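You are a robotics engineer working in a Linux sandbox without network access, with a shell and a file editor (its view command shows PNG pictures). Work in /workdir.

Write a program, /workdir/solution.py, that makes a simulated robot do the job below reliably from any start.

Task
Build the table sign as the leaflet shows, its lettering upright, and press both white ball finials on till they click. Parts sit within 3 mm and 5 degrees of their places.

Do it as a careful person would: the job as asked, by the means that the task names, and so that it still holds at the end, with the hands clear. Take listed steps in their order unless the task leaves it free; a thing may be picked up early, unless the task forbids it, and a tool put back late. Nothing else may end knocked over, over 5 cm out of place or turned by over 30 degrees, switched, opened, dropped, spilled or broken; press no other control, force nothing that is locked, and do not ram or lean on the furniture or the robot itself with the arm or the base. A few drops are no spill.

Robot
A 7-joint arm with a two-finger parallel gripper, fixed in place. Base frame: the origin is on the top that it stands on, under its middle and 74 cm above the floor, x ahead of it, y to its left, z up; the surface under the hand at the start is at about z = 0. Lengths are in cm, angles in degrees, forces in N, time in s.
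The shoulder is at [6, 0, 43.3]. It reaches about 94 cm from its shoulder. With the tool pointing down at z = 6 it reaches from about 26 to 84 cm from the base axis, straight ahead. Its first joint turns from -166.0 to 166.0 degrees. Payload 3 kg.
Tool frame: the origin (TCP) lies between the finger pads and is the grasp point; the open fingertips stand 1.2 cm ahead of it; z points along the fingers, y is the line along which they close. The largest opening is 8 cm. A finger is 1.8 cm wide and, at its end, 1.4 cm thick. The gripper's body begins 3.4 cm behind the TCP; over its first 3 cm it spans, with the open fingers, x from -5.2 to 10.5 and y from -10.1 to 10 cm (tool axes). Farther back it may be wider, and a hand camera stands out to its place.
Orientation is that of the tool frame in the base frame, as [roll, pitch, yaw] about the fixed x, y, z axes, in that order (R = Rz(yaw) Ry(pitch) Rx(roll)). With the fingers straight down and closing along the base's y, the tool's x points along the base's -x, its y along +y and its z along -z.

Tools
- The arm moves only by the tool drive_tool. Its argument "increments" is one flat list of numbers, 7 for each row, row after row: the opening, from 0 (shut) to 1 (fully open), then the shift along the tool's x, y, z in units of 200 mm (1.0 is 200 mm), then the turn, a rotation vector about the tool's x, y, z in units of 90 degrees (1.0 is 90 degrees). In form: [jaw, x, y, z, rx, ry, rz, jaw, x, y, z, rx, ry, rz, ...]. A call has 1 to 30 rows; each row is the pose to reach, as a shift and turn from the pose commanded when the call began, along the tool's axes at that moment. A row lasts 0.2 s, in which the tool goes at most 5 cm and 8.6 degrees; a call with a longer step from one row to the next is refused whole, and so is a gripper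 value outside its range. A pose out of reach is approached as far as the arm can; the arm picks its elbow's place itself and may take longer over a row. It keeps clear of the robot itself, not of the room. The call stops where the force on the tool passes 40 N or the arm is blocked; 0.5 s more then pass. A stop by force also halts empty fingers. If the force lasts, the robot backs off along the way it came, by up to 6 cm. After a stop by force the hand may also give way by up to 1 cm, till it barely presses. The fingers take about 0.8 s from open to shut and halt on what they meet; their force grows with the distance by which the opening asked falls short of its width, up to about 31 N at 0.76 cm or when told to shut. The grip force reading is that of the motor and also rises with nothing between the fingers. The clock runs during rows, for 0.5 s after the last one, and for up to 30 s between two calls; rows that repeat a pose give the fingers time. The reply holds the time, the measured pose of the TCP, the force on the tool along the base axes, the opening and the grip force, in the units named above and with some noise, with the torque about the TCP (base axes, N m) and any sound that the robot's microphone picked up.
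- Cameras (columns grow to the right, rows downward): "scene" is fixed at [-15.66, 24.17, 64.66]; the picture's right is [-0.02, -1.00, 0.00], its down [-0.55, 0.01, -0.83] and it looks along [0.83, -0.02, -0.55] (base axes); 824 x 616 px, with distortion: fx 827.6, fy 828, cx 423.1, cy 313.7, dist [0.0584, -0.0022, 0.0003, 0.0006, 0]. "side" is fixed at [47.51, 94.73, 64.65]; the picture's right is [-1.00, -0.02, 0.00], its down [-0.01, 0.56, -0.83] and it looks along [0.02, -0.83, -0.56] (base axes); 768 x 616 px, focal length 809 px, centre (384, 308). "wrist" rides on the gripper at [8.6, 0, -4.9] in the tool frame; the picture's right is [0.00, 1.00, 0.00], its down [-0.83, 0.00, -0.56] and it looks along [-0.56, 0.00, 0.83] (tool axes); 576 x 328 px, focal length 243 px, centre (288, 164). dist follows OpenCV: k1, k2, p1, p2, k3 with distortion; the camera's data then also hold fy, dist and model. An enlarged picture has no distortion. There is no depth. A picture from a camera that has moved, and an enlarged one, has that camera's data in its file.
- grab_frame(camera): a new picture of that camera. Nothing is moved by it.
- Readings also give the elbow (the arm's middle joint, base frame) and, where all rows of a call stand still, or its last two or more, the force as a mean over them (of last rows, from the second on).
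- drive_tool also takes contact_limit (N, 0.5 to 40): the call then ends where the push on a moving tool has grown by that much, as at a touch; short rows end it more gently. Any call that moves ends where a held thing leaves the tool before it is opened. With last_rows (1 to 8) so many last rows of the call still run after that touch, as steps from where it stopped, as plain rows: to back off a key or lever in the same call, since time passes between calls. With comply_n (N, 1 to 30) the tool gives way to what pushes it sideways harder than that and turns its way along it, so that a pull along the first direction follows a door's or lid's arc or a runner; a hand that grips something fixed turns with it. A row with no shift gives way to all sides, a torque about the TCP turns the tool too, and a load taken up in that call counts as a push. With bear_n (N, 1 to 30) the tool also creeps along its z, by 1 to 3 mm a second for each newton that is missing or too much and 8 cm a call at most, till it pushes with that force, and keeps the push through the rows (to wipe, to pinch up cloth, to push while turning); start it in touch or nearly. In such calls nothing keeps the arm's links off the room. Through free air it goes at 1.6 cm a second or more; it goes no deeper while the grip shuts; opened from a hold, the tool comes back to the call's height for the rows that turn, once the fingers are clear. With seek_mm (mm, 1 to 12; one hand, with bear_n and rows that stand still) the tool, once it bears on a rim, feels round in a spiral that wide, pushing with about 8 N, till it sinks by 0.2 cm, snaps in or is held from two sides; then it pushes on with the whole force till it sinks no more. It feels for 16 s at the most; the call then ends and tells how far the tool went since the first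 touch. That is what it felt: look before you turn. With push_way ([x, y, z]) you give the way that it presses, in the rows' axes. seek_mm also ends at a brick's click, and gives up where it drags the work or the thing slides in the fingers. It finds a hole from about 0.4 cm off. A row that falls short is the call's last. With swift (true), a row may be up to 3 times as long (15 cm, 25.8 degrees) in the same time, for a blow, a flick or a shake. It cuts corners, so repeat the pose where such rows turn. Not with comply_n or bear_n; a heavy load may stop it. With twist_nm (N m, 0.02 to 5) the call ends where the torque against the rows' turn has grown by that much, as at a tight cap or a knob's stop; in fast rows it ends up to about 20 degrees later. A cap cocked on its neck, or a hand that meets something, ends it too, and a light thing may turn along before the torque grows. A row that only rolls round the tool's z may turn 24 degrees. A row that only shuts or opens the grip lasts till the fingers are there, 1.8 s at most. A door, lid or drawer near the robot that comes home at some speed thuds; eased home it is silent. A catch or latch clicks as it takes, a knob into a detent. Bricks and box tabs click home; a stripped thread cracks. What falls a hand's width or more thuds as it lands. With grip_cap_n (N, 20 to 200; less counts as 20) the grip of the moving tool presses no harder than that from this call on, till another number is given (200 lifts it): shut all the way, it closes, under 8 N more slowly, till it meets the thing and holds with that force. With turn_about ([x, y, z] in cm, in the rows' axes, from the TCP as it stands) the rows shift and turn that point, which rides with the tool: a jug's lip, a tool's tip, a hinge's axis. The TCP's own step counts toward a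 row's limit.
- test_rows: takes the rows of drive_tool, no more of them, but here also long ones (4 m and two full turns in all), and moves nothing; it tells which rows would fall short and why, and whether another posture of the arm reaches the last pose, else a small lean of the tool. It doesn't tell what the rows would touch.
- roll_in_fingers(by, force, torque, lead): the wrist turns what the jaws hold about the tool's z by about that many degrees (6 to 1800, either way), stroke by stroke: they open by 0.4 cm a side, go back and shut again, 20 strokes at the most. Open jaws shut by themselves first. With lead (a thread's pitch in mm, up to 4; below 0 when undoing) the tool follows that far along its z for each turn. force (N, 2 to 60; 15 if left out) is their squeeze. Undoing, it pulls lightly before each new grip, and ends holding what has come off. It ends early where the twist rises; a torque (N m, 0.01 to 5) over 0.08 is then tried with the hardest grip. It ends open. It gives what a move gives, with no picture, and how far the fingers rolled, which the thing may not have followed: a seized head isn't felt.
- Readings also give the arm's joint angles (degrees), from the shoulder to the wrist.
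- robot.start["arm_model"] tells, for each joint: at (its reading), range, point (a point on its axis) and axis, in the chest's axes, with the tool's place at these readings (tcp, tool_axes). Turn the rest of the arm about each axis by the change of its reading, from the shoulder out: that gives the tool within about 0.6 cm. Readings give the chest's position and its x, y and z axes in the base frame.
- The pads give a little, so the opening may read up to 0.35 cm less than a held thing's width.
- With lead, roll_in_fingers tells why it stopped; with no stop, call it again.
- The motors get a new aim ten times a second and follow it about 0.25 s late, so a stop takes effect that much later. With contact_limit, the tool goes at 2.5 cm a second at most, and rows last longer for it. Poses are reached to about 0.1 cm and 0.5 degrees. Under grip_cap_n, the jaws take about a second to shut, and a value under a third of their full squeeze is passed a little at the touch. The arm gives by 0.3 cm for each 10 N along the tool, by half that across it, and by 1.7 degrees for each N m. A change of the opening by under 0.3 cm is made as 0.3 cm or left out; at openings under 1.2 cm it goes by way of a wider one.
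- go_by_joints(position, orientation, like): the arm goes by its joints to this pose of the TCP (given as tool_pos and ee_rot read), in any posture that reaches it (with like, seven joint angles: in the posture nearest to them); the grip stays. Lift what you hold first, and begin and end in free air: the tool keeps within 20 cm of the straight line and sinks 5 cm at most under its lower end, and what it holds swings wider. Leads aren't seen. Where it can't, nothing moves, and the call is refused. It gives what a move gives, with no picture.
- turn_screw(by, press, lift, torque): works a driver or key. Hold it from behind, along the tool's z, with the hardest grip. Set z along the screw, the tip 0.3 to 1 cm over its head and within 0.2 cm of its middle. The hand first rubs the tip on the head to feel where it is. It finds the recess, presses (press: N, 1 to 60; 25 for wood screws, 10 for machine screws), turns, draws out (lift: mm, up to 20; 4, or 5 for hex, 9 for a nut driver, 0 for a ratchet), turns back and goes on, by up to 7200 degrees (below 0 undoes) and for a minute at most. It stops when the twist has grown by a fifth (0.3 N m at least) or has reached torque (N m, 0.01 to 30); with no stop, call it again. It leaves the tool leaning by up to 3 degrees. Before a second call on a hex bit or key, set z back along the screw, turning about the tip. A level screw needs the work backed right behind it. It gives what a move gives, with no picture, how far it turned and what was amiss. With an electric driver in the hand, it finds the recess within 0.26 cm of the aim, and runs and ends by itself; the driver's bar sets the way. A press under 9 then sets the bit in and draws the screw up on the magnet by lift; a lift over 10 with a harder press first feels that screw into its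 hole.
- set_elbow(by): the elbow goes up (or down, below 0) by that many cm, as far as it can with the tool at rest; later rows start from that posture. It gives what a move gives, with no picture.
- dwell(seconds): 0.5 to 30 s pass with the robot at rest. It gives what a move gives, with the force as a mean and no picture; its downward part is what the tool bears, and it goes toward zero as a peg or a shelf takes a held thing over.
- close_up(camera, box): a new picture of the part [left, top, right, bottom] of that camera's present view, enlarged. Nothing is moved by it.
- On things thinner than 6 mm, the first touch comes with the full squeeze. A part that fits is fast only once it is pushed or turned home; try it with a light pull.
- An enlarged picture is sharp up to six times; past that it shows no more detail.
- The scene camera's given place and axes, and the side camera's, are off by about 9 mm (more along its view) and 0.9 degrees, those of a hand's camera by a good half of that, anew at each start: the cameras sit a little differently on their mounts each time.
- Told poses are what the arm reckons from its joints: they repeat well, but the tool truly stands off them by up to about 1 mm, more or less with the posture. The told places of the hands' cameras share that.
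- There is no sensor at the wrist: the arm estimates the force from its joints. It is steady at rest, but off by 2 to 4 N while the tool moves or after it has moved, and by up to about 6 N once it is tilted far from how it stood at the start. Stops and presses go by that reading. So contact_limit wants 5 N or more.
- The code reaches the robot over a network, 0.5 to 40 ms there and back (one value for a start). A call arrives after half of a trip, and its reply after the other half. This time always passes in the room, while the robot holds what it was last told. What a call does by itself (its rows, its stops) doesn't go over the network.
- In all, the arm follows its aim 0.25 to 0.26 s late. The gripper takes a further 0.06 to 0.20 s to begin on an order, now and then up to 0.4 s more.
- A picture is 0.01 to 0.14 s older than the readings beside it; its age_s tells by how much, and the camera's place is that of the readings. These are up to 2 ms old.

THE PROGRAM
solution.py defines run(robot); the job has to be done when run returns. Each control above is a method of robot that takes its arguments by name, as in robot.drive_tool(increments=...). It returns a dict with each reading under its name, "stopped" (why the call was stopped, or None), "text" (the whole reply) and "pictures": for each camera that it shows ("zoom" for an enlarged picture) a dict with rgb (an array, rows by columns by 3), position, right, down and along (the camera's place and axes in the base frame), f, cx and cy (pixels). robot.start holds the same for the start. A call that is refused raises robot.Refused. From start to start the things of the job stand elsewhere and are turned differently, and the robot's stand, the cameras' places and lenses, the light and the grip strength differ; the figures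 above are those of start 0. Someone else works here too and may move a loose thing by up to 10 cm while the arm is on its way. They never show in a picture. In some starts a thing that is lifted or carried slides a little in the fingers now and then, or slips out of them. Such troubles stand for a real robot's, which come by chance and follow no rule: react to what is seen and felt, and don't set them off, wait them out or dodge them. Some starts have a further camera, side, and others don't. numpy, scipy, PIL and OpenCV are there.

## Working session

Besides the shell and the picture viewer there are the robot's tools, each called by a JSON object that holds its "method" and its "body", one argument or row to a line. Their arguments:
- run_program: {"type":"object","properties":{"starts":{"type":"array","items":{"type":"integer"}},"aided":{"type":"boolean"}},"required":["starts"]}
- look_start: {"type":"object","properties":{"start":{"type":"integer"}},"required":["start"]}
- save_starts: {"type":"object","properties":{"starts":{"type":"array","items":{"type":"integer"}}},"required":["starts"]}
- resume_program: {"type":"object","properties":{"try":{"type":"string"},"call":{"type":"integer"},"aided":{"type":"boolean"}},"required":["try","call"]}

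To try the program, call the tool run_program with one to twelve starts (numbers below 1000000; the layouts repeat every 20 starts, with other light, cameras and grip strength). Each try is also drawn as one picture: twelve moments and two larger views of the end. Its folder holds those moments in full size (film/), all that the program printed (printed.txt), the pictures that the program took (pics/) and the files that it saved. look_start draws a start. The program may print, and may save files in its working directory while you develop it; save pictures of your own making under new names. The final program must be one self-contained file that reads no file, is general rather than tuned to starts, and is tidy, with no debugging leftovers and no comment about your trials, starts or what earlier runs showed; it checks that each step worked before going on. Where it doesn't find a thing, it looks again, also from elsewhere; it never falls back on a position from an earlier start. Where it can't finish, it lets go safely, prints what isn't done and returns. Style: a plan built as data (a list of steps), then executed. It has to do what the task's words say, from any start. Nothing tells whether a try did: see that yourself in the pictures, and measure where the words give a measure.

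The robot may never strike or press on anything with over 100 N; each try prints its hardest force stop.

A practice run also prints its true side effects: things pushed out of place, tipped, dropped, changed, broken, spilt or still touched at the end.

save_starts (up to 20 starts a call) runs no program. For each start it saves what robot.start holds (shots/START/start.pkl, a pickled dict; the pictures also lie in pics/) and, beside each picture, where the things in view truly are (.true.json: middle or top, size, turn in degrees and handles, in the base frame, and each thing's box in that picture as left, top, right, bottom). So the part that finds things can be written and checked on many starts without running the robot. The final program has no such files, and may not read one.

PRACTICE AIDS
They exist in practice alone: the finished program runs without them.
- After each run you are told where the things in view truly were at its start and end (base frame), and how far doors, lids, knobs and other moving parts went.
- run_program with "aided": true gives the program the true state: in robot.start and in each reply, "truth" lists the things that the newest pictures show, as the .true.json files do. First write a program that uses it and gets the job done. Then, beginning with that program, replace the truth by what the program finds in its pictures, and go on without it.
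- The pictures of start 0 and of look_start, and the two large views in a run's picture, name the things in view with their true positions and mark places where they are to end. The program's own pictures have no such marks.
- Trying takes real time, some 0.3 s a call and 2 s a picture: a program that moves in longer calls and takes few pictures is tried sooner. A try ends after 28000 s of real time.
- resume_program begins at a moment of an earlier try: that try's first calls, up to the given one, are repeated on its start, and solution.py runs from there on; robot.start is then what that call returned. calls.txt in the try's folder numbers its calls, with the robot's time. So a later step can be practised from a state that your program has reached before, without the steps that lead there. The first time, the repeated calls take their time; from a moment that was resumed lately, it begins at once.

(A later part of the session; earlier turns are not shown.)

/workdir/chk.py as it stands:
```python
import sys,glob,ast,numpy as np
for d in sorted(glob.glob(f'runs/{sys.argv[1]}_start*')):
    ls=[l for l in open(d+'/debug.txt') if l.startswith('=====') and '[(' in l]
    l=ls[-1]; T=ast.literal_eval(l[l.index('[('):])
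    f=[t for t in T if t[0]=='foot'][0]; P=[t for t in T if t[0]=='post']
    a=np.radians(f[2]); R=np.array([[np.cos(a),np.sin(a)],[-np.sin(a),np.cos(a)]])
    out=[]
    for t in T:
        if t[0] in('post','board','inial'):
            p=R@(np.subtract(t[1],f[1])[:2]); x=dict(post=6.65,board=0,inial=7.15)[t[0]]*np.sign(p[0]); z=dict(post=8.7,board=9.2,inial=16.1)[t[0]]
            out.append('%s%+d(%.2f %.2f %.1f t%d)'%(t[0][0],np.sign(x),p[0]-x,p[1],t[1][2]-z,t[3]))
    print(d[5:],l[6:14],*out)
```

```bash
cd /workdir && cat src/z_debug.py src/a_head.py src/b_shape.py src/c_kit.py src/d_arm.py src/e_hand.py
```

```text
LOG = []
def debug(*a):
    with open("debug.txt", "a") as f: print(*a, file=f)
def logged(view):
    LOG.append(dict(picture=view.picture, camera=view.camera, tool=view.tool, frame=view.frame, opening=view.opening, tag=TAG[0]))
    return view
TAG = [""]
def save_log():
    import pickle
    pickle.dump(LOG, open("log.pkl", "wb"))
ROBOT = []
def start_debug(robot):
    ROBOT.append(robot)
def truth(name, cam="wrist"):
    robot = ROBOT[0]
    if "truth" not in robot.start: return ""
    name = dict(board="chalk").get(name, name)
    return [(t["name"].split()[-1][-5:], t["centre"], t["yaw"], t["tilt"]) for t in robot.grab_frame(camera=cam)["truth"] if name in t["name"] and "letter" not in t["name"]]
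def show(f): return np.round(f[:3, 3], 2).tolist(), np.round(turn_of(f), 1).tolist()
"""Build the table sign: two posts into the foot, the board into their grooves, a finial on each post.

Lengths are in cm, angles in degrees, forces in N. A pose is a 4 x 4 matrix in the base frame.
"""
import copy
import functools
import itertools
from collections import namedtuple

import cv2
import numpy as np
from scipy.spatial import ConvexHull
from scipy.spatial.transform import Rotation


class Trouble(Exception):
    """A step did not work; the message says what was seen or felt."""


# ---------------------------------------------------------------- poses

UP = np.array([0.0, 0.0, 1.0])


def pose(position=(0, 0, 0), turn=(0, 0, 0)):
    """A pose from a position and a rotation vector."""
    result = np.eye(4)
    result[:3, :3] = cv2.Rodrigues(np.radians(np.asarray(turn, float)))[0]
    result[:3, 3] = position
    return result


def flat(x, y, z=0.0, yaw=0.0):
    return pose((x, y, z), (0, 0, yaw))


def inverse(frame):
    result = np.eye(4)
    result[:3, :3] = frame[:3, :3].T
    result[:3, 3] = -frame[:3, :3].T @ frame[:3, 3]
    return result


def carry(frame, points):
    return np.asarray(points, float) @ frame[:3, :3].T + frame[:3, 3]


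def lowest(frame, points):
    return carry(frame, points)[:, 2].min()


def shifted(frame, by):
    return pose(by) @ frame


def raised(frame, by):
    return shifted(frame, UP * by)


def turn_of(frame):
    return Rotation.from_matrix(frame[:3, :3]).as_rotvec(degrees=True)


def heading(vector):
    return np.degrees(np.arctan2(vector[1], vector[0]))


def lean_of(frame):
    return np.degrees(np.arccos(np.clip(frame[2, 2], -1, 1)))


def levelled(frame):
    return flat(*frame[:3, 3], heading(frame[:3, 0]))


def wrap(angle):
    return (angle + 180) % 360 - 180


def norm(vector, axis=-1):
    return np.linalg.norm(vector, axis=axis)


def unit(vector):
    vector = np.asarray(vector, float)
    return vector / np.maximum(norm(vector)[..., None], 1e-9)


# ---------------------------------------------------------------- shapes

def box(xs, ys, zs):
    return np.array(list(itertools.product(xs, ys, zs)), float)


def prism(outline, zs):
    return np.array([(x, y, z) for x, y in outline for z in zs], float)


def rounded(length, width, radius):
    angles = np.radians(np.arange(4)[:, None] * 90 + np.linspace(0, 90, 4)).ravel()
    corners = np.repeat([(1, 1), (-1, 1), (-1, -1), (1, -1)], 4, 0) * (length / 2 - radius, width / 2 - radius)
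    return corners + radius * np.c_[np.cos(angles), np.sin(angles)]


def lathe(profile, x=0.0):
    angles = np.radians(np.arange(0, 360, 15))
    return np.array([(x + r * np.cos(a), r * np.sin(a), z) for r, z in profile for a in angles])


def rim(x, length, width, z):
    """The edges of a rectangular opening in a top face."""
    corners = np.array([(1, 1, 0), (-1, 1, 0), (-1, -1, 0), (1, -1, 0)]) * (length / 2, width / 2, 0) + (x, 0, z)
    return [(a, b, UP, UP, True) for a, b in zip(corners, np.roll(corners, -1, 0))]


def solid_edges(corners):
    """The edges of a convex solid: both ends, the normals of both faces, and whether it is a crease."""
    hull = ConvexHull(corners)
    edges = []
    for face, others in enumerate(hull.neighbors):
        for k, other in enumerate(others):
            one, two = hull.equations[face, :3], hull.equations[other, :3]
            if other > face and one @ two < 0.9999:
                a, b = corners[np.delete(hull.simplices[face], k)]
                edges.append((a, b, one, two, one @ two < 0.5))
    return edges


COMPASS = unit([way for way in itertools.product(range(-2, 3), repeat=3) if max(map(abs, way)) == 2])


class Shape:
    """Convex solids that block sight and the hand, and points on the edges that a camera can see."""

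    def __init__(self, solids, edges=None, spacing=0.25):
        self.solids = solids
        self.planes = [np.unique(ConvexHull(s).equations.round(4), axis=0) for s in solids]
        self.bounds = [np.vstack([p, np.c_[COMPASS, -(s @ COMPASS.T).max(0)]]) for p, s in zip(self.planes, solids)]
        self.corners = np.vstack(solids)
        self.middle = (self.corners.min(0) + self.corners.max(0)) / 2
        self.radius = norm(self.corners - self.middle).max()
        if edges is None:
            edges = [edge for solid in solids for edge in solid_edges(solid)]
        rows = []
        for a, b, one, two, crease in edges:
            count = max(1, round(norm(b - a) / spacing))
            for share in (np.arange(count) + 0.5) / count:
                rows.append(np.r_[a + share * (b - a), unit(b - a), one, two, crease])
        rows = np.array(rows).reshape(-1, 13)
        self.points, self.tangents, self.one, self.two = np.split(rows[:, :12], 4, axis=1)
        self.crease = rows[:, 12] > 0

    def facing(self, eye):
        sight = unit(eye - self.points)
        one, two = (sight * self.one).sum(1) > 0, (sight * self.two).sum(1) > 0
        return (one != two) | (self.crease & one)

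    def hides(self, eye, points, margin):
        """Which points have one of the solids, grown by the margin, between them and the eye."""
        hidden = np.zeros(len(points), bool)
        for planes in self.planes:
            start = points @ planes[:, :3].T + planes[:, 3] - margin
            rate = (eye - points) @ planes[:, :3].T
            cross = -start / np.where(np.abs(rate) < 1e-9, 1e-9, rate)
            enter = np.where(rate <= -1e-9, cross, 0).max(1, initial=0)
            leave = np.where(rate > -1e-9, cross, 1).min(1, initial=1)
            hidden |= enter < leave
        return hidden

    def distance(self, points):
        """A lower bound on how far each point lies outside the shape."""
        return np.min([(points @ p[:, :3].T + p[:, 3]).max(-1) for p in self.bounds], axis=0)


# ---------------------------------------------------------------- the kit's parts

MAX_OPENING = 8.0
FOOT_TOP, SOCKET_X = 3.2, 6.65
TENON, POST_TOP, PEG_X, PEG_TOP = 1.8, 13.6, 0.5, 14.6
RACK_TOP, RACK_X = 2.55, 3.2
EASEL_TOP, BOARD_IN_EASEL, BOARD_REST, BOARD_THICKNESS = 3.1, 7.2, 6.0, 0.35
BALL_MIDDLE, BALL_TOP = 1.1, 2.2


def slab(length, width, top, corner, openings=()):
    """A block that lies on the table. Shadows blur its lower edges, so only the upper ones count."""
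    corners = prism(rounded(length, width, corner), (0, top))
    edges = [edge for edge in solid_edges(corners) if min(edge[0][2], edge[1][2]) > 0]
    return Shape([corners], edges + [edge for opening in openings for edge in rim(*opening, top)], 0.3)


def post_shape():
    """Upright, the origin under the tenon and the groove toward -x."""
    shaft = box((-1.1, 1.1), (-0.9, 0.9), (TENON, POST_TOP))
    tenon = np.vstack([box((-0.7, 0.7), (-0.6, 0.6), (0.12, TENON)), box((-0.58, 0.58), (-0.48, 0.48), (0,))])
    peg = lathe([(0.3, POST_TOP), (0.3, PEG_TOP - 0.2), (0.2, PEG_TOP)], PEG_X)
    edges = [e for e in solid_edges(shaft) if not (e[0][0] < 0 and e[1][0] < 0 and e[0][2] == e[1][2])]
    edges += [e for e in solid_edges(tenon) if min(e[0][2], e[1][2]) < TENON]
    edges += [e for e in solid_edges(peg) if max(e[0][2], e[1][2]) > POST_TOP]
    edges.append((np.array((-0.1, -0.3, POST_TOP)), np.array((-0.1, 0.3, POST_TOP)), UP, UP, True))
    for z, (y, end) in itertools.product((TENON, POST_TOP), ((-0.9, -0.5), (0.9, 0.5))):
        edges.append((np.array((-1.1, y, z)), np.array((-1.1, end, z)), (-1, 0, 0), UP * np.sign(z - 7), True))
    return Shape([shaft, tenon, peg], edges, 0.12)


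def board_outline():
    """Upright in the x-z plane, the origin at its middle."""
    eighth = np.array([(0, 6.48), (0.3, 6.08), (0.5, 5.9), (0.8, 5.68), (1.1, 5.56), (1.4, 5.53), (1.8, 5.55),
                       (2.3, 5.67), (2.8, 5.82), (3.3, 5.94), (3.8, 5.99), (4.2, 5.97), (4.6, 5.85), (5.0, 5.63),
                       (5.33, 5.33)])
    quarter = np.vstack([eighth, eighth[-2:0:-1, ::-1]])
    quarter = np.c_[quarter[:, 0], np.zeros(len(quarter)), quarter[:, 1]]
    return np.vstack([carry(pose(turn=(0, angle, 0)), quarter) for angle in (0, 90, 180, 270)])


def board_shape():
    outline = board_outline()
    across, half = np.array([0.0, 1.0, 0.0]), BOARD_THICKNESS / 2
    normals = unit(np.cross(np.roll(outline, -1, 0) - outline, across))
    edges = []
    for a, b, normal, last in zip(outline, np.roll(outline, -1, 0), normals, np.roll(normals, 1, 0)):
        edges += [(a + half * face, b + half * face, normal, face, True) for face in (across, -across)]
        edges += [(a - half * across, a + half * across, normal, last, normal @ last < 0.5)] * 3
    core, points = rounded(11, 11, 1.5), [(6.45, 0), (0, 6.45), (-6.45, 0), (0, -6.45)]
    lobes = [rounded(4, 4, 1.9) + (x, z) for x in (-3.93, 3.93) for z in (-3.93, 3.93)]
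    return Shape([prism(part, (-half, half))[:, (0, 2, 1)] for part in (core, points, *lobes)], edges, 0.1)


def ball_shape():
    """Upright, the origin in the mouth of its hole. The solid ends above the hole's bevel, which it must not hide."""
    profile = [(0.81, 0), (1.09, 0.4), (1.18, BALL_MIDDLE), (1.09, 1.55), (0.87, 1.9), (0.56, 2.13), (0.15, BALL_TOP)]
    edges = [(a, b, one, two, a[2] == b[2] == 0) for a, b, one, two, _ in solid_edges(lathe(profile))]
    for ring in (lathe([(0.43, 0)]), lathe([(0.32, 0.09)])):
        edges += [(a, b, -UP, -UP, True) for a, b in zip(ring, np.roll(ring, -1, 0))]
    return Shape([lathe([(0.81, 0.09), *profile[1:]])], edges, 0.15)


def leaflet_shape():
    """A card that leans back over a base plate, its print toward -y."""
    front, ridge, back = (-9.65, 0.35), (5.5, 26.45), (9.75, 0.1)
    corners = np.array([(x, y, z) for x in (-21, 21) for y, z in (front, ridge, back)], float)
    pairs = ((0, 3), (1, 4), (2, 5), (0, 1), (3, 4), (0, 2), (3, 5))
    return Shape([corners], [(corners[a], corners[b], UP, UP, True) for a, b in pairs], 0.7)


def finger_shape(side):
    """One finger in the tool frame, its pad's face at y = 0."""
    pad = box((-0.9, 0.9), (0, side * 1.44), (-0.45, 1.2))
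    stem = np.vstack([box((-0.9, 0.9), (side * 0.8, side * 1.6), (-0.45,)), box((-1.05, 1.05), (side * 0.9, side * 3), (-3.4,))])
    return Shape([pad, stem], [])


def finger_lines(side):
    """The edges of a finger that the wrist camera sees."""
    lines = np.array([(0.788, 0.080, 1.105, 0.810, 1.360, 1.103), (0.898, 0.943, -0.417, 0.885, 0.950, 0.763),
                      (0.892, 1.438, -0.417, 0.893, 1.427, 0.763), (0.876, 0.300, -0.475, 0.871, 0.850, -0.478),
                      (-0.869, 0.060, -0.477, -0.876, 0.800, -0.493), (-0.803, 0.809, -0.524, 0.797, 0.806, -0.531),
                      (0.914, 1.588, -0.578, 0.962, 1.997, -1.262), (-0.804, -0.012, -0.492, -0.353, -0.004, -0.492)])
    core = box((-0.1, 0.1), (side * 0.4, side * 0.5), (0.3, 0.4))
    front = (1, 0, 0)
    return Shape([core], [(a, b, front, front, True) for a, b in lines.reshape(-1, 2, 3) * (1, side, 1)], 0.04)


FOOT = slab(20, 8, FOOT_TOP, 0.6, [(-SOCKET_X, 1.44, 1.24), (SOCKET_X, 1.44, 1.24), (0, 2.56, 0.52)])
RACK = slab(13, 6, RACK_TOP, 0.3)
EASEL = slab(15, 4.45, EASEL_TOP, 0.3, [(0, 13.1, 0.44)])
POST = post_shape()
BOARD = board_shape()
BALL = ball_shape()
LEAFLET = leaflet_shape()
PLINTH = Shape([box((-20, 15.5), (-12, 24), (5.5, 10.5)), box((-12, 15), (-9, 9), (0, 30))], [])
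MAST = Shape([prism(rounded(7, 7, 3) + (-15, 18.5), (10, 100))], [])
FINGERS = {side: finger_shape(side) for side in (-1, 1)}
FINGER_LINES = {side: finger_lines(side) for side in (-1, 1)}

POST_HEAD = box((-1.1, 1.1), (-0.9, 0.9), (POST_TOP - 1.5, PEG_TOP))
BOARD_EDGE = np.array([[(6, 0, -3.8), (6, 0, 3.8)], [(6, 0, 3.8), (5.3, 0, 5.3)],
                       [(5.3, 0, 5.3), (3.8, 0, 6)], [(3.8, 0, 6), (1, 0, 5.6)]])

GROUPS = {
    "foot": [("foot", FOOT, np.eye(4))],
    "rack": [("rack", RACK, np.eye(4))] + [("post", POST, flat(x, 0, 0.7)) for x in (-RACK_X, RACK_X)],
    "easel": [("easel", EASEL, np.eye(4)), ("board", BOARD, flat(0, 0, BOARD_IN_EASEL))],
    "finial": [("finial", BALL, np.eye(4))],
}


# ---------------------------------------------------------------- the arm's geometry

ELBOW_SWAY = 0.15
"""How readily the elbow swings aside, against the other joints."""


class Arm:
    """Kinematics of the arm, for many postures at once. Postures are planned with the elbow on top."""

    def __init__(self, start):
        model = start["arm_model"]
        chest = np.eye(4)
        chest[:3, :3], chest[:3, 3] = np.array(start["chest axes"]).T, start["chest position"]
        self.at = np.array(model["at"], float)
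        self.low, self.high = np.array(model["range"], float).T
        self.points = carry(chest, model["point"])
        self.axes = unit(np.array(model["axis"]) @ chest[:3, :3].T)
        self.tool = np.eye(4)
        self.tool[:3, :3] = Rotation.from_matrix(chest[:3, :3] @ np.array(model["tool_axes"]).T).as_matrix()
        self.tool[:3, 3] = carry(chest, model["tcp"])
        self.base = self.points[0] * (1, 1, 0)

    def chain(self, joints):
        """The tool's pose and each joint's point and axis."""
        frame = np.tile(np.eye(4), (len(joints), 1, 1))
        points, axes = np.zeros((2, len(joints), 7, 3))
        for k, angles in enumerate((joints - self.at).T):
            points[:, k] = frame[:, :3, :3] @ self.points[k] + frame[:, :3, 3]
            axes[:, k] = frame[:, :3, :3] @ self.axes[k]
            step = np.tile(np.eye(4), (len(joints), 1, 1))
            step[:, :3, :3] = Rotation.from_rotvec(angles[:, None] * self.axes[k], degrees=True).as_matrix()
            step[:, :3, 3] = self.points[k] - step[:, :3, :3] @ self.points[k]
            frame = frame @ step
        return frame @ self.tool, points, axes

    def solve(self, goals, seed=None):
        """Joint angles for each goal, and by how much they miss it."""
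        goals = np.asarray(goals)
        low, high = self.low + 3, self.high - 3
        low[3], low[5], low[6], high[6] = 38, 8, -720, 720
        if seed is None:
            bearing = heading((goals[:, :3, 3] - self.base).T)
            joints = np.tile([0.0, 15, 0, 120, 0, 50, 0], (len(goals), 1))
            joints[:, 0] = bearing
            joints[:, 6] = wrap(bearing - heading(-goals[:, :3, 0].T))
        else:
            joints = np.broadcast_to(seed, (len(goals), 7)).astype(float)
        for _ in range(20):
            tools, points, axes = self.chain(joints)
            turn = Rotation.from_matrix(goals[:, :3, :3] @ tools[:, :3, :3].transpose(0, 2, 1)).as_rotvec()
            error = np.c_[goals[:, :3, 3] - tools[:, :3, 3], 40 * turn]
            rates = np.concatenate([np.cross(axes, tools[:, None, :3, 3] - points), 40 * axes], axis=2)
            rates[:, 2] *= ELBOW_SWAY
            for _ in range(2):
                square = rates @ rates.transpose(0, 2, 1) + 4 * np.eye(7)
                step = np.degrees(np.linalg.solve(square, rates @ error[..., None])[..., 0])
                rates[((joints <= low) & (step < 0)) | ((joints >= high) & (step > 0))] = 0
            step[:, 2] *= ELBOW_SWAY
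            joints = np.clip(joints + np.clip(step, -20, 20), low, high)
        if seed is None:
            middle = (self.low[6] + self.high[6]) / 2
            joints[:, 6] = middle + wrap(joints[:, 6] - middle)
        return joints, norm(error)

    def lifts(self, tool, height):
        """Poses that take the tool up to a height: straight, but for a swerve where the wrist would crowd the shoulder."""
        def crowding(frame):
            wrist = carry(frame, -21 * UP) - self.points[1]
            return max(0.0, 8.8 + np.sqrt(max(0.0, 25 ** 2 - wrist[2] ** 2)) - norm(wrist[:2]))

        rise, outward = height - tool[2, 3], unit((tool[:3, 3] - self.base) * (1, 1, 0))
        poses = [raised(tool, rise * share) for share in (0.35, 0.7, 1) if rise > 0.5]
        return [shifted(frame, outward * max(0.0, crowding(frame) - crowding(tool))) for frame in poses]

    def strain(self, joints, miss):
        """A cost that grows near joint limits, a stretched elbow and a straight wrist."""
        spare = np.minimum(joints - self.low, self.high - joints)
        spare[:, 3] = np.minimum(2.5 * (self.high[3] - joints[:, 3]), joints[:, 3] - 33)
        spare[:, 5] = np.minimum(spare[:, 5], joints[:, 5])
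        cost = (np.maximum(1 - spare / 25, 0) ** 2).sum(1) * 12 + (joints[:, 4] / 60) ** 4
        return cost + np.where((miss > 0.15) | (spare.min(1) < 7), 1000 + miss, 0)


def hand_balls(opening):
    """The hand as balls in the tool frame: x, y, z and radius."""
    half = opening / 2
    balls = [(8.8, 0, -5.7, 2.3), (5.5, 0, -7.5, 1.5), (0, 0, -15, 7.5)]
    balls += [(-3.4, y, z, 2) for y in (-1.2, 1.2) for z in (-5.6, -8)]
    balls += [(x, y, -4.9, 1.5) for x in (-1, 1) for y in np.linspace(-8.8, 8.8, 13)]
    balls += [(0, y, -7.6, 3.2) for y in np.linspace(-7.2, 7.2, 7)]
    for side in (-1, 1):
        balls += [(x, side * (half + y), z, 0.42) for x in (-0.5, 0.5) for y in (0.4, 1.05) for z in (0.8, 0)]
        balls += [(x, side * (half + y), z, 0.7) for x in (-0.35, 0.35) for y, z in ((1.35, -1.2), (1.7, -2.4), (2.3, -2.8))]
    return np.array(balls)


# ---------------------------------------------------------------- moving the hand

def line(start, goal, step, turn=7.5):
    """Evenly spaced poses after start, the last of them goal."""
    move = inverse(start) @ goal
    shift, spin = move[:3, 3], turn_of(move)
    count = int(max(1, np.ceil(norm(shift) / step), np.ceil(norm(spin) / turn)))
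    return [start @ pose(shift * k / count, spin * k / count) for k in range(1, count + 1)]


class Hand:
    """Drives the tool and keeps the newest readings. aim is the pose that was last commanded."""

    def __init__(self, robot):
        self.robot, self.clicks = robot, 0
        self.read(robot.start)
        self.aim = self.tool
        self.jaw = min(self.opening / MAX_OPENING, 1.0)

    def read(self, reply):
        self.tool = pose(reply["tool_pos"])
        self.tool[:3, :3] = Rotation.from_euler("xyz", reply["ee_rot"], degrees=True).as_matrix()
        self.joints = np.array(reply["joint angles"], float)
        self.opening, self.support = reply["gripper_width"], reply["contact_force"][2]
        self.stopped = reply["stopped"]
        sounds = [line for line in reply["text"].splitlines() if line.startswith("heard")]
        self.clicks += any("snap" in line or "click" in line for line in sounds)
        debug("   t", reply["t"], "p", reply["tool_pos"], "F", reply["contact_force"], "w", self.opening, "q", self.joints.round().astype(int).tolist(), [l for l in reply["text"].split("\n") if not l.startswith(("t:", "tool_pos", "ee_rot", "contact_force", "torque", "gripper_", "joint", "elbow", "chest", "mean f"))] or "")  # DEBUG

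    def drive(self, poses, **options):
        """Goes through the poses, one row each. Tells whether the hand got to the last one."""
        while poses:
            steps = [inverse(self.aim) @ p for p in poses[:30]]
            steps = list(itertools.takewhile(lambda s: norm(turn_of(s)) < 165, steps))
            rows = [[self.jaw, *(s[:3, 3] / 20), *(turn_of(s) / 90)] for s in steps]
            self.read(self.robot.drive_tool(increments=np.ravel(rows).tolist(), **options))
            self.aim, poses = poses[len(steps) - 1], poses[len(steps):]
            lag = inverse(self.aim) @ self.tool
            if self.stopped or norm(lag[:3, 3]) > 1.5 or norm(turn_of(lag)) > 4:
                self.aim = self.tool
                return False
        return True

    def go(self, goal, step=3.0, **options):
        return self.drive(line(self.aim, goal, step), **options)

    def feel(self, goal, step=0.5):
        """Goes to the goal unless something pushes back first."""
        return self.go(goal, step, contact_limit=8)

    def set_opening(self, width):
        self.jaw = min(width / MAX_OPENING, 1.0)
        self.drive([self.aim] * 4)

    def rest(self):
        """Lets the arm come to rest in free air; later moves start from where it then stands."""
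        self.read(self.robot.dwell(seconds=0.5))
        self.aim = self.tool

    def swing(self, goal, joints):
        """Goes to the goal by the joints, ending in the posture nearest to the given one."""
        angles = Rotation.from_matrix(goal[:3, :3]).as_euler("xyz", degrees=True)
        try:
            self.read(self.robot.go_by_joints(position=goal[:3, 3].tolist(), orientation=angles.tolist(), like=joints.tolist()))
        except self.robot.Refused as why:
            debug("REFUSED", goal[:3, 3].round(), joints.round(), why)  # DEBUG
            return False
        self.aim = self.tool
        return not self.stopped
```

{"method": "run_program", "body": {
  "starts": [538,506,536,533,519,457],
  "aided": true
}}

```text
start 538: the program ran to its end; ended at 310 s after 187 calls; force stops 0; side effects: none; picture: runs/039_start538/film.png
truly, at the start (base frame, cm): terrazzo sign foot middle [14.0, 51.0, 1.6], turned 19.0 degrees; grooved post middle [15.3, 67.5, 8.0], turned 0.0 degrees; grooved post middle [21.7, 67.5, 8.0], turned 0.0 degrees; treats chalkboard middle [27.5, 32.0, 7.2], turned -90.0 degrees; white ball finial middle [16.7, 37.9, 1.1], turned -175.0 degrees; white ball finial middle [21.1, 38.6, 1.1], turned 81.0 degrees; leaflet middle [39.5, 69.9, 13.3], turned -82.0 degrees; pink letter block middle [20.3, 9.0, 1.5], turned -90.0 degrees; yellow letter block middle [13.5, 9.5, 1.5], turned 0.0 degrees
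truly, at the end (base frame, cm): terrazzo sign foot middle [14.0, 51.0, 1.6], turned 19.0 degrees; grooved post middle [14.5, 62.3, 2.8], turned -90.0 degrees; grooved post middle [21.7, 67.5, 8.0], turned 0.0 degrees; treats chalkboard middle [27.5, 32.0, 7.2], turned -90.0 degrees; white ball finial middle [16.7, 37.9, 1.1], turned -175.0 degrees; white ball finial middle [21.1, 38.6, 1.1], turned 81.0 degrees
Setback while trying to stand the first post in the foot: the post is not in the fingers.
Setback while trying to stand the first post in the foot: the hand has no room to move the post.
Setback while trying to stand the first post in the foot: the hand has no room to move the post.
Setback while trying to stand the first post in the foot: the hand has no room to move the post.
Setback while trying to stand the first post in the foot: the hand has no room to move the post.
Setback while trying to stand the first post in the foot: the hand has no room to move the post.
Setback while trying to stand the first post in the foot: the hand has no room to move the post.
Setback while trying to stand the first post in the foot: the hand has no room to move the post.
Setback while trying to stand the first post in the foot: the hand has no room to move the post.
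Setback while trying to stand the first post in the foot: the hand has no room to move the post.
Not done: stand the first post in the foot; stand the second post in the foot; slide the board down the grooves; put the first finial on; have the first finial click home; put the second finial on; have the second finial click home; check the finished sign.

start 506: the program ran to its end; ended at 708 s after 486 calls; force stops 0; side effects: none; picture: runs/039_start506/film.png
truly, at the start (base frame, cm): terrazzo sign foot middle [22.5, 41.1, 1.6], turned 11.0 degrees; grooved post middle [20.3, 57.5, 8.0], turned 0.0 degrees; grooved post middle [26.7, 57.5, 8.0], turned 0.0 degrees; treats chalkboard middle [32.5, 22.0, 7.2], turned -90.0 degrees; white ball finial middle [16.8, 29.8, 1.1], turned 44.0 degrees; white ball finial middle [28.7, 31.2, 1.1], turned -136.0 degrees
truly, at the end (base frame, cm): terrazzo sign foot middle [22.5, 41.1, 1.6], turned 11.0 degrees; grooved post middle [16.0, 39.8, 8.7], turned -169.0 degrees; grooved post middle [29.0, 42.4, 8.7], turned 12.0 degrees; treats chalkboard middle [22.5, 41.1, 9.2], turned -168.0 degrees; white ball finial middle [29.5, 42.5, 16.1], turned -36.0 degrees; white ball finial middle [15.5, 39.7, 16.1], turned -110.0 degrees; leaflet middle [55.8, 56.7, 13.3], turned -90.0 degrees
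Setback while trying to slide the board down the grooves: the board has slid far in the fingers.
The sign is built.

start 536: the program ran to its end; ended at 502 s after 351 calls; force stops 0; side effects: none; picture: runs/039_start536/film.png
truly, at the start (base frame, cm): terrazzo sign foot middle [25.0, 56.7, 1.6], turned -158.0 degrees; grooved post middle [15.3, 72.5, 8.0], turned 0.0 degrees; grooved post middle [21.7, 72.5, 8.0], turned 0.0 degrees; treats chalkboard middle [27.5, 37.0, 7.2], turned -90.0 degrees; white ball finial middle [4.5, 61.0, 1.1], turned 61.0 degrees; white ball finial middle [10.1, 46.5, 1.1], turned -44.0 degrees; pink letter block middle [20.3, 14.0, 1.5], turned -90.0 degrees; yellow letter block middle [13.5, 14.5, 1.5], turned 0.0 degrees; leaflet middle [49.5, 65.5, 13.3], turned -94.0 degrees; red letter block middle [20.7, 8.0, 1.5], turned 90.0 degrees
truly, at the end (base frame, cm): terrazzo sign foot middle [25.0, 56.7, 1.6], turned -158.0 degrees; grooved post middle [31.2, 59.1, 8.7], turned 22.0 degrees; grooved post middle [18.8, 54.2, 8.7], turned -158.0 degrees; treats chalkboard middle [25.0, 56.6, 9.2], turned -158.0 degrees; white ball finial middle [18.3, 54.0, 16.1], turned -76.0 degrees; white ball finial middle [31.6, 59.3, 16.1], turned -24.0 degrees; leaflet middle [49.5, 65.5, 13.3], turned -94.0 degrees
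The sign is built.

start 533: the program ran to its end; ended at 594 s after 397 calls; force stops 0; side effects: none; picture: runs/039_start533/film.png
truly, at the start (base frame, cm): terrazzo sign foot middle [20.3, 46.2, 1.6], turned 81.0 degrees; grooved post middle [15.3, 72.5, 8.0], turned 0.0 degrees; grooved post middle [21.7, 72.5, 8.0], turned 0.0 degrees; treats chalkboard middle [27.5, 37.0, 7.2], turned -90.0 degrees; white ball finial middle [21.3, 67.1, 1.1], turned 154.0 degrees; white ball finial middle [6.2, 55.1, 1.1], turned -136.0 degrees
truly, at the end (base frame, cm): terrazzo sign foot middle [20.3, 46.2, 1.6], turned 81.0 degrees; grooved post middle [21.3, 52.8, 8.7], turned 81.0 degrees; grooved post middle [19.3, 39.6, 8.7], turned -99.0 degrees; treats chalkboard middle [20.3, 46.2, 9.2], turned 81.0 degrees; white ball finial middle [19.2, 39.1, 16.1], turned 149.0 degrees; white ball finial middle [21.4, 53.3, 16.1], turned 111.0 degrees
Setback while trying to put the first finial on: the finial is not where it was seen.
The sign is built.

start 519: the program ran to its end; ended at 606 s after 411 calls; force stops 0; side effects: none; picture: runs/039_start519/film.png
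truly, at the start (base frame, cm): terrazzo sign foot middle [9.6, 42.2, 1.6], turned -58.0 degrees; grooved post middle [15.3, 67.5, 8.0], turned 0.0 degrees; grooved post middle [21.7, 67.5, 8.0], turned 0.0 degrees; treats chalkboard middle [27.5, 32.0, 7.2], turned -90.0 degrees; white ball finial middle [32.4, 57.4, 1.1], turned -10.0 degrees; white ball finial middle [24.0, 36.3, 1.1], turned -76.0 degrees
truly, at the end (base frame, cm): terrazzo sign foot middle [9.6, 42.2, 1.6], turned -58.0 degrees; grooved post middle [13.1, 36.5, 8.7], turned -58.0 degrees; grooved post middle [6.1, 47.8, 8.7], turned 122.0 degrees; treats chalkboard middle [9.6, 42.1, 9.2], turned -58.0 degrees; white ball finial middle [13.3, 36.1, 16.2], turned -135.0 degrees; white ball finial middle [5.8, 48.2, 16.1], turned 17.0 degrees; yellow letter block middle [13.5, 9.5, 1.5], turned 0.0 degrees; pink letter block middle [20.3, 9.0, 1.5], turned -90.0 degrees; leaflet middle [49.4, 51.7, 13.3], turned -90.0 degrees
Setback while trying to put the first finial on: the finial is not where it was seen.
The sign is built.

start 457: the program ran to its end; ended at 540 s after 386 calls; force stops 0; side effects: none; picture: runs/039_start457/film.png
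truly, at the start (base frame, cm): terrazzo sign foot middle [3.1, 58.8, 1.6], turned 86.0 degrees; grooved post middle [15.3, 72.5, 8.0], turned 0.0 degrees; grooved post middle [21.7, 72.5, 8.0], turned 0.0 degrees; treats chalkboard middle [27.5, 37.0, 7.2], turned -90.0 degrees; white ball finial middle [19.7, 40.2, 1.1], turned 32.0 degrees; white ball finial middle [13.5, 56.0, 1.1], turned 158.0 degrees
truly, at the end (base frame, cm): terrazzo sign foot middle [3.1, 58.8, 1.6], turned 86.0 degrees; grooved post middle [2.7, 52.1, 8.7], turned -94.0 degrees; grooved post middle [3.6, 65.4, 8.7], turned 87.0 degrees; treats chalkboard middle [3.2, 58.8, 9.2], turned -94.0 degrees; white ball finial middle [3.7, 65.9, 16.1], turned 0.0 degrees; white ball finial middle [2.6, 51.6, 16.1], turned -140.0 degrees
The sign is built.
```

```bash
cd /workdir && python3 chk.py 039; for s in 506 536 533 519 457; do echo == $s; grep -E "^(stroke|eased)" runs/039_start$s/debug.txt | cut -c1-80; done
```

```text
039_start457 end [('f p-1(-0.06 -0.07 0.0 t0) p+1(-0.03 -0.04 0.0 t0) b+0(0.01 -0.10 0.0 t0) i+1(-0.03 -0.10 0.0 t0) i-1(-0.07 -0.00 0.0 t0)
039_start506 end [('f p-1(0.02 -0.04 0.0 t0) p+1(-0.02 0.04 0.0 t0) b+0(0.00 0.00 0.0 t0) i+1(-0.01 0.04 0.0 t0) i-1(0.01 -0.04 0.0 t0)
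039_start519 end [('f p+1(0.04 -0.05 0.0 t0) p-1(0.05 -0.00 0.0 t0) b+0(0.08 -0.05 0.0 t0) i+1(-0.02 -0.09 0.1 t0) i-1(0.05 -0.04 0.0 t0)
039_start533 end [('f p+1(0.03 0.04 0.0 t0) p-1(-0.03 -0.04 0.0 t0) b+0(0.00 0.00 0.0 t0) i-1(-0.03 -0.02 0.0 t0) i+1(0.03 0.02 0.0 t0)
039_start536 end [('f p-1(0.00 0.10 0.0 t0) p+1(0.04 -0.00 0.0 t0) b+0(0.04 0.09 0.0 t0) i+1(0.07 -0.01 0.0 t0) i-1(0.06 0.06 0.0 t0)
039_start538 stand th p+1(-0.05 15.18 -0.7 t0) p+1(6.00 13.09 -0.7 t0) b+0(6.58 -22.36 -2.0 t0) i-1(5.44 -13.27 -15.0 t0) i+1(-4.47 -14.04 -15.0 t0)
== 506
stroke [-0.03 -0.03  0.  ] 6.7 0
stroke [0.01 0.03 0.  ] 11.7 0
eased [-0.01 -0.03  0.  ] 2.0 0
stroke [ 0.03 -0.02 -0.01] 5.5 0
stroke [ 0.01  0.03 -0.01] 10.8 0
stroke [ 0.06  0.06 -0.02] 16.1 0
eased [ 0.02 -0.06 -0.01] 0.3 0
stroke [ 0.    0.03 -0.02] 4.0 0
stroke [ 0.04  0.05 -0.03] 10.0 0
eased [0.01 0.02 0.  ] -1.5 0
stroke [ 0.04 -0.05 -0.02] 3.9 0
stroke [ 0.04  0.01 -0.04] 8.7 0
stroke [ 0.05  0.08 -0.1 ] 11.9 0
stroke [-0.01 -0.01 -0.32] 10.2 0
stroke [ 0.04  0.01 -0.44] 13.5 1
eased [ 0.   -0.06 -0.41] -0.2 1
stroke [-0.01  0.01 -0.02] 5.4 1
stroke [ 0.03  0.05 -0.04] 9.4 1
stroke [ 0.04 -0.02 -0.08] 11.7 1
stroke [ 0.02  0.02 -0.25] 14.2 1
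stroke [ 0.02  0.   -0.37] 15.4 2
eased [-0.07 -0.08 -0.37] 0.3 2
== 536
stroke [-0.01  0.02  0.  ] 4.9 0
stroke [0.02 0.02 0.  ] 9.4 0
stroke [ 0.   -0.01 -0.01] 12.8 0
eased [ 0.   -0.02  0.  ] 0.3 0
stroke [0.   0.01 0.  ] 6.0 0
stroke [0.01 0.05 0.  ] 9.8 0
stroke [0.04 0.05 0.  ] 13.0 0
eased [ 0.02 -0.01  0.  ] 1.9 0
stroke [-0.01  0.04 -0.01] 5.0 0
stroke [ 0.    0.03 -0.03] 9.3 0
eased [ 0.03  0.01 -0.01] 0.5 0
stroke [ 0.03 -0.03 -0.01] 5.4 0
stroke [-0.01  0.02 -0.02] 9.8 0
stroke [-0.03  0.09 -0.06] 12.8 0
stroke [-0.01  0.04 -0.16] 15.1 0
stroke [ 0.04 -0.03 -0.26] 16.7 1
eased [ 0.02 -0.06 -0.26] 0.0 1
stroke [ 0.    0.02 -0.01] 6.6 1
stroke [ 0.06 -0.01 -0.01] 8.9 1
stroke [ 0.02  0.02 -0.02] 12.0 1
stroke [ 0.02  0.07 -0.08] 15.6 1
stroke [ 0.02  0.06 -0.29] 15.9 1
stroke [-0.05 -0.06 -0.38] 16.0 2
eased [-0.05 -0.05 -0.37] 1.8 2
== 533
stroke [-0.03 -0.04 -0.01] 5.6 0
stroke [-0.01  0.08 -0.03] 10.2 0
stroke [ 0.02  0.04 -0.03] 14.1 0
eased [-0.03 -0.05 -0.01] 0.7 0
stroke [0.01 0.02 0.  ] 8.2 0
stroke [ 0.01 -0.01 -0.01] 9.9 0
stroke [ 0.02  0.01 -0.01] 18.0 0
eased [ 0.03 -0.06 -0.01] 1.2 0
stroke [-0.02  0.   -0.01] 5.1 0
stroke [-0.01  0.02 -0.01] 10.2 0
eased [-0.05 -0.01 -0.01] 0.6 0
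stroke [-0.05 -0.01 -0.02] 4.3 0
stroke [ 0.01  0.08 -0.05] 10.6 0
stroke [-0.04  0.03 -0.18] 11.1 0
stroke [ 0.05  0.03 -0.28] 13.8 0
stroke [-0.01  0.05 -0.45] 16.1 1
eased [-0.03 -0.01 -0.42] 0.8 1
stroke [-0.02  0.02 -0.04] 5.2 1
stroke [ 0.08  0.11 -0.04] 8.1 1
stroke [-0.02  0.07 -0.07] 11.9 1
stroke [ 0.03  0.04 -0.19] 14.5 1
stroke [ 0.02  0.02 -0.31] 16.1 1
stroke [-0.04  0.05 -0.43] 18.1 2
eased [-0.05  0.01 -0.43] 1.1 2
== 519
stroke [ 0.   -0.03  0.  ] 7.7 0
stroke [ 0.    0.01 -0.01] 12.8 0
stroke [-0.01  0.05 -0.01] 17.8 0
eased [ 0.   -0.05  0.03] 2.4 0
stroke [ 0.   -0.01 -0.01] 8.5 0
stroke [-0.01  0.04 -0.01] 14.6 0
eased [ 0.01 -0.04  0.  ] 2.4 0
stroke [ 0.01  0.02 -0.01] 8.7 0
stroke [ 0.    0.02 -0.01] 13.3 0
eased [-0.02 -0.02  0.  ] 3.2 0
stroke [ 0.02  0.   -0.01] 7.2 0
stroke [ 0.01  0.02 -0.04] 12.8 0
stroke [-0.02  0.04 -0.08] 14.3 0
stroke [-0.01  0.03 -0.25] 15.2 0
stroke [ 0.05  0.05 -0.33] 18.5 0
stroke [-0.02  0.03 -0.41] 23.4 1
eased [ 0.03 -0.05 -0.3 ] 4.8 1
stroke [ 0.    0.01 -0.01] 6.4 1
stroke [ 0.02  0.07 -0.01] 11.5 1
stroke [-0.02  0.05 -0.04] 15.6 1
stroke [-0.02  0.02 -0.16] 16.5 1
stroke [-0.02  0.03 -0.29] 19.2 2
eased [ 0.01 -0.04 -0.27] 3.4 2
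== 457
stroke [-0.03  0.01  0.  ] 5.5 0
stroke [-0.01  0.    0.  ] 8.7 0
stroke [ 0.    0.04 -0.01] 13.0 0
eased [-0.04 -0.04  0.01] 1.7 0
stroke [ 0.    0.01 -0.01] 7.5 0
stroke [ 0.    0.05 -0.01] 12.3 0
stroke [ 0.02  0.04 -0.01] 16.4 0
eased [ 0.01  0.02 -0.01] 2.5 0
stroke [ 0.    0.01 -0.01] 4.8 0
stroke [ 0.02  0.   -0.03] 8.9 0
eased [ 0.02  0.01 -0.01] 0.7 0
stroke [ 0.03  0.   -0.02] 5.5 0
stroke [ 0.    0.07 -0.02] 9.8 0
stroke [ 0.   -0.02 -0.06] 11.1 0
stroke [ 0.02  0.02 -0.21] 13.2 0
stroke [ 0.01  0.04 -0.24] 15.5 0
stroke [ 0.02  0.1  -0.34] 17.8 1
eased [ 0.01 -0.09 -0.33] 0.3 1
stroke [-0.03 -0.04 -0.01] 4.5 1
stroke [-0.01  0.   -0.02] 7.9 1
stroke [-0.01  0.08 -0.02] 11.8 1
stroke [ 0.03  0.03 -0.09] 13.5 1
stroke [ 0.    0.09 -0.25] 14.7 1
stroke [-0.02  0.   -0.37] 15.2 1
stroke [ 0.01 -0.03 -0.53] 17.3 2
eased [-0.03 -0.12 -0.52] 0.6 2
```

```bash
cd /workdir && cat dbg.sh; grep -n -v "^   t" runs/039_start538/debug.txt | cut -c1-260 | tail -70
```

```text
#!/bin/bash
grep -v '^   t.*\] $' runs/$1/debug.txt | grep -v '^route' | sed "s/the force on the tool changed by as much as was asked; the commanded pose now lies on the row's line, as far along as the tool got/contact/" | cut -c1-${2:-220}
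91:route level 20 lack -2.6 gap 5.1 [[76.0, 32.0, -0.0, 91.0, -0.0, 63.0, -184.0]]
99:route level 20 lack -0.8 gap 3.3 [[61.0, 4.0, 0.0, 135.0, 9.0, 40.0, -86.0]]
106:fit ['post']  q 0.14 [ 2.8   1.71 -2.93] [7.2 3.2 3. ] -> ([23.12, 54.69, -1.52], [7.6, 2.0, 22.0]) n826 L21
107:fit ['post']  q 0.04 [-0.02 -0.05  0.  ] [ 0. -0.  0.] -> ([23.1, 54.65, -1.52], [7.6, 2.0, 22.0]) n263 L21
108:fit ['post']  q 0.13 [ 0.02 -0.01 -0.  ] [-0.  0.  0.] -> ([23.14, 54.68, -1.52], [7.6, 2.0, 22.0]) n289 L21
109:fit ['post']  q 0.23 [-0.01  0.    0.  ] [ 0.  0. -0.] -> ([23.11, 54.69, -1.52], [7.6, 2.0, 22.0]) n270 L21
110:fit ['post']  q 0.14 [-0.04  0.02  0.01] [ 0.1  0.3 -0.4] -> ([23.08, 54.72, -1.51], [7.8, 2.2, 21.6]) n827 L21
111:EXAMINED post q 0.14 [23.55 53.81  5.71] lean 8 [(8, -260)] [('post', [14.5, 62.3, 2.8], -90.0, 74), ('post', [21.7, 67.5, 8.0], 0.0, 0)]
112:route level 20 lack -2.1 gap 4.6 [[94.0, 0.0, -0.0, 140.0, -9.0, 38.0, 81.0]]
119:route level 20 lack -0.3 gap 1.9 [[57.0, 5.0, 0.0, 134.0, 9.0, 41.0, -90.0]]
126:route level 20 lack -0.3 gap 1.9 [[76.0, 24.0, 0.0, 110.0, 1.0, 40.0, -184.0]]
133:route level 20 lack -1.6 gap 4.1 [[65.0, 10.0, 0.0, 127.0, 9.0, 42.0, -81.0]]
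140:route level 20 lack -0.7 gap 3.2 [[82.0, 35.0, -0.0, 93.0, -0.0, 47.0, -178.0]]
147:route level 36 lack 0.8 gap 1.6 [[88.0, 19.0, 0.0, 116.0, 8.0, 47.0, 63.0]]
155:fit ['post']  q 0.79 [-0.38  0.57 -0.38] [11.6  8.9  1.2] -> ([9.58, 57.24, 0.68], [-20.1, 74.1, 51.4]) n1221 L27
156:fit ['post']  q 0.44 [-0.12  0.53 -0.89] [ 1.6 -3.5 -2.7] -> ([9.85, 57.2, 0.16], [-1.5, 79.3, 76.0]) n1213 L27
157:fit ['post']  q 0.55 [-0.35  0.52 -0.46] [ 1.5 -1.8 -2.8] -> ([9.61, 57.19, 0.59], [34.4, 84.2, 112.1]) n1241 L27
158:fit ['post']  q 0.54 [-0.41  0.56 -0.38] [-10.8 -14.6  -7.5] -> ([9.56, 57.23, 0.68], [58.1, 81.5, 131.7]) n1263 L27
159:fit ['post']  q 0.85 [-0.38  0.58 -0.38] [11.6  8.8  1.2] -> ([9.58, 57.24, 0.68], [-83.8, -22.7, -100.4]) n1244 L27
160:fit ['post']  q 0.46 [ 0.09  0.47 -1.08] [ 4.4 -4.3 -0.3] -> ([10.05, 57.14, -0.02], [-76.2, -2.0, -75.5]) n1239 L27
161:fit ['post']  q 0.54 [-0.35  0.54 -0.47] [ 1.7 -1.6 -2.7] -> ([9.62, 57.21, 0.59], [-69.6, 28.6, -38.3]) n1240 L27
162:fit ['post']  q 0.50 [ 0.26  0.67 -2.17] [-4.9 -8.8 -5.4] -> ([10.23, 57.34, -1.12], [-56.6, 47.1, -8.4]) n1032 L27
163:fit ['post']  q 0.46 [ 0.46 -0.23 -0.75] [-3.  -6.2 -4.4] -> ([19.26, 66.24, 3.59], [116.8, 40.9, -83.6]) n1067 L27
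164:fit ['post']  q 0.43 [ 0.55  0.06 -1.65] [-4.6 -8.3 -5.4] -> ([19.34, 66.54, 2.7], [112.6, -9.3, -54.5]) n941 L27
165:fit ['post']  q 0.43 [ 0.22 -0.06 -0.65] [10.1  7.7  0.8] -> ([19.02, 66.42, 3.69], [105.3, -29.8, -39.7]) n1115 L27
166:fit ['post']  q 0.42 [1.34 1.25 0.39] [ 1.9 -1.1 -2.5] -> ([20.14, 67.72, 4.73], [75.6, -74.5, -0.1]) n1221 L27
167:fit ['post']  q 0.44 [ 0.48 -0.18 -0.78] [-3.2 -6.1 -4.2] -> ([19.27, 66.29, 3.57], [36.0, -102.5, 36.2]) n1135 L27
168:fit ['post']  q 0.42 [ 0.55  0.06 -1.65] [-4.6 -8.3 -5.4] -> ([19.35, 66.54, 2.7], [-9.6, -116.4, 66.7]) n994 L27
169:fit ['post']  q 0.44 [ 0.64  0.36 -0.46] [10.   7.5  0.7] -> ([19.44, 66.84, 3.88], [-33.6, -117.6, 80.6]) n1135 L27
170:fit ['post']  q 0.40 [ 1.15  0.51 -0.93] [-2.9 -6.5 -4.6] -> ([19.94, 66.98, 3.42], [105.2, 93.5, -105.1]) n965 L27
171:fit ['post']  q 0.64 [-0.01 -0.02 -0.  ] [-0. -0.  0.] -> ([9.6, 57.16, 0.59], [34.4, 84.2, 112.1]) n434 L27
172:fit ['post']  q 0.53 [-0.06 -0.    0.01] [0. 0. 0.] -> ([9.56, 57.18, 0.6], [34.4, 84.2, 112.1]) n388 L27
173:fit ['post']  q 0.59 [0.04 0.01 0.01] [ 0.  0. -0.] -> ([9.65, 57.2, 0.6], [34.4, 84.2, 112.1]) n420 L27
174:fit ['post']  q 0.59 [-0.01  0.02 -0.02] [ 0.1 -0.1 -0.1] -> ([9.61, 57.2, 0.58], [34.3, 84.0, 112.1]) n1243 L27
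175:fit ['post']  q 0.83 [ 0.01  0.04 -0.01] [ 0.  0. -0.] -> ([9.59, 57.28, 0.67], [-20.1, 74.1, 51.4]) n422 L27
176:fit ['post']  q 0.80 [ 0.06  0.02 -0.  ] [-0. -0.  0.] -> ([9.64, 57.26, 0.68], [-20.1, 74.1, 51.4]) n387 L27
177:fit ['post']  q 0.75 [-0.03 -0.03 -0.  ] [ 0.  0. -0.] -> ([9.55, 57.21, 0.68], [-20.1, 74.1, 51.4]) n411 L27
178:fit ['post']  q 0.80 [-0.  0. -0.] [0.1 0.1 0. ] -> ([9.58, 57.24, 0.68], [-20.0, 74.1, 51.5]) n1222 L27
179:fit ['post']  q 0.89 [-0.01  0.01 -0.01] [ 0. -0. -0.] -> ([9.57, 57.25, 0.66], [-83.8, -22.7, -100.4]) n428 L27
180:fit ['post']  q 0.88 [ 0. -0. -0.] [-0. -0.  0.] -> ([9.58, 57.24, 0.67], [-83.8, -22.7, -100.4]) n388 L27
181:fit ['post']  q 0.77 [-0. -0. -0.] [ 0.  0. -0.] -> ([9.58, 57.24, 0.67], [-83.8, -22.7, -100.4]) n425 L27
182:fit ['post']  q 0.85 [-0.  0. -0.] [0.1 0.1 0. ] -> ([9.58, 57.25, 0.67], [-83.8, -22.6, -100.3]) n1244 L27
183:EXAMINED post q 0.85 [14.51 62.22  2.73] lean 74 [(74, 174), (74, 426), (74, 494)] [('post', [14.5, 62.3, 2.8], -90.0, 74), ('post', [21.7, 67.5, 8.0], 0.0, 0)]
184:best grip post inf False
185:free spot [-5. 40.  0.] 11.432460202488237 1.0
186:TROUBLE the hand has no room to move the post [('foot', [14.0, 51.0, 1.6], 19.0, 0), ('post', [14.5, 62.3, 2.8], -90.0, 74), ('post', [21.7, 67.5, 8.0], 0.0, 0), ('board', [27.5, 32.0, 7.2], -90.0, 0), ('inial', [16.7, 37.9, 1.1], -175.0, 0), ('inial', [21
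191:best grip post inf False
192:free spot [-4. 37.  0.] 12.306214977848443 1.0
193:TROUBLE the hand has no room to move the post [('foot', [14.0, 51.0, 1.6], 19.0, 0), ('post', [14.5, 62.3, 2.8], -90.0, 74), ('post', [21.7, 67.5, 8.0], 0.0, 0), ('board', [27.5, 32.0, 7.2], -90.0, 0), ('inial', [16.7, 37.9, 1.1], -175.0, 0), ('inial', [21
198:best grip post inf False
199:free spot [-6. 36.  0.] 12.179160299447307 0.96875
200:TROUBLE the hand has no room to move the post [('foot', [14.0, 51.0, 1.6], 19.0, 0), ('post', [14.5, 62.3, 2.8], -90.0, 74), ('post', [21.7, 67.5, 8.0], 0.0, 0), ('board', [27.5, 32.0, 7.2], -90.0, 0), ('inial', [16.7, 37.9, 1.1], -175.0, 0), ('inial', [21
205:best grip post inf False
206:free spot [-6. 42.  0.] 11.23303712844649 0.9895833333333334
207:TROUBLE the hand has no room to move the post [('foot', [14.0, 51.0, 1.6], 19.0, 0), ('post', [14.5, 62.3, 2.8], -90.0, 74), ('post', [21.7, 67.5, 8.0], 0.0, 0), ('board', [27.5, 32.0, 7.2], -90.0, 0), ('inial', [16.7, 37.9, 1.1], -175.0, 0), ('inial', [21
212:best grip post inf False
213:free spot [-5. 40.  0.] 11.432460202488237 1.0
214:TROUBLE the hand has no room to move the post [('foot', [14.0, 51.0, 1.6], 19.0, 0), ('post', [14.5, 62.3, 2.8], -90.0, 74), ('post', [21.7, 67.5, 8.0], 0.0, 0), ('board', [27.5, 32.0, 7.2], -90.0, 0), ('inial', [16.7, 37.9, 1.1], -175.0, 0), ('inial', [21
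219:best grip post inf False
220:free spot [-4. 37.  0.] 12.306214977848443 1.0
221:TROUBLE the hand has no room to move the post [('foot', [14.0, 51.0, 1.6], 19.0, 0), ('post', [14.5, 62.3, 2.8], -90.0, 74), ('post', [21.7, 67.5, 8.0], 0.0, 0), ('board', [27.5, 32.0, 7.2], -90.0, 0), ('inial', [16.7, 37.9, 1.1], -175.0, 0), ('inial', [21
226:best grip post inf False
227:free spot [-4. 37.  0.] 12.306214977848443 1.0
228:TROUBLE the hand has no room to move the post [('foot', [14.0, 51.0, 1.6], 19.0, 0), ('post', [14.5, 62.3, 2.8], -90.0, 74), ('post', [21.7, 67.5, 8.0], 0.0, 0), ('board', [27.5, 32.0, 7.2], -90.0, 0), ('inial', [16.7, 37.9, 1.1], -175.0, 0), ('inial', [21
233:best grip post inf False
234:free spot [-5. 40.  0.] 11.432460202488237 1.0
235:TROUBLE the hand has no room to move the post [('foot', [14.0, 51.0, 1.6], 19.0, 0), ('post', [14.5, 62.3, 2.8], -90.0, 74), ('post', [21.7, 67.5, 8.0], 0.0, 0), ('board', [27.5, 32.0, 7.2], -90.0, 0), ('inial', [16.7, 37.9, 1.1], -175.0, 0), ('inial', [21
240:best grip post inf False
241:free spot [-4. 37.  0.] 12.306214977848443 1.0
242:TROUBLE the hand has no room to move the post [('foot', [14.0, 51.0, 1.6], 19.0, 0), ('post', [14.5, 62.3, 2.8], -90.0, 74), ('post', [21.7, 67.5, 8.0], 0.0, 0), ('board', [27.5, 32.0, 7.2], -90.0, 0), ('inial', [16.7, 37.9, 1.1], -175.0, 0), ('inial', [21
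```

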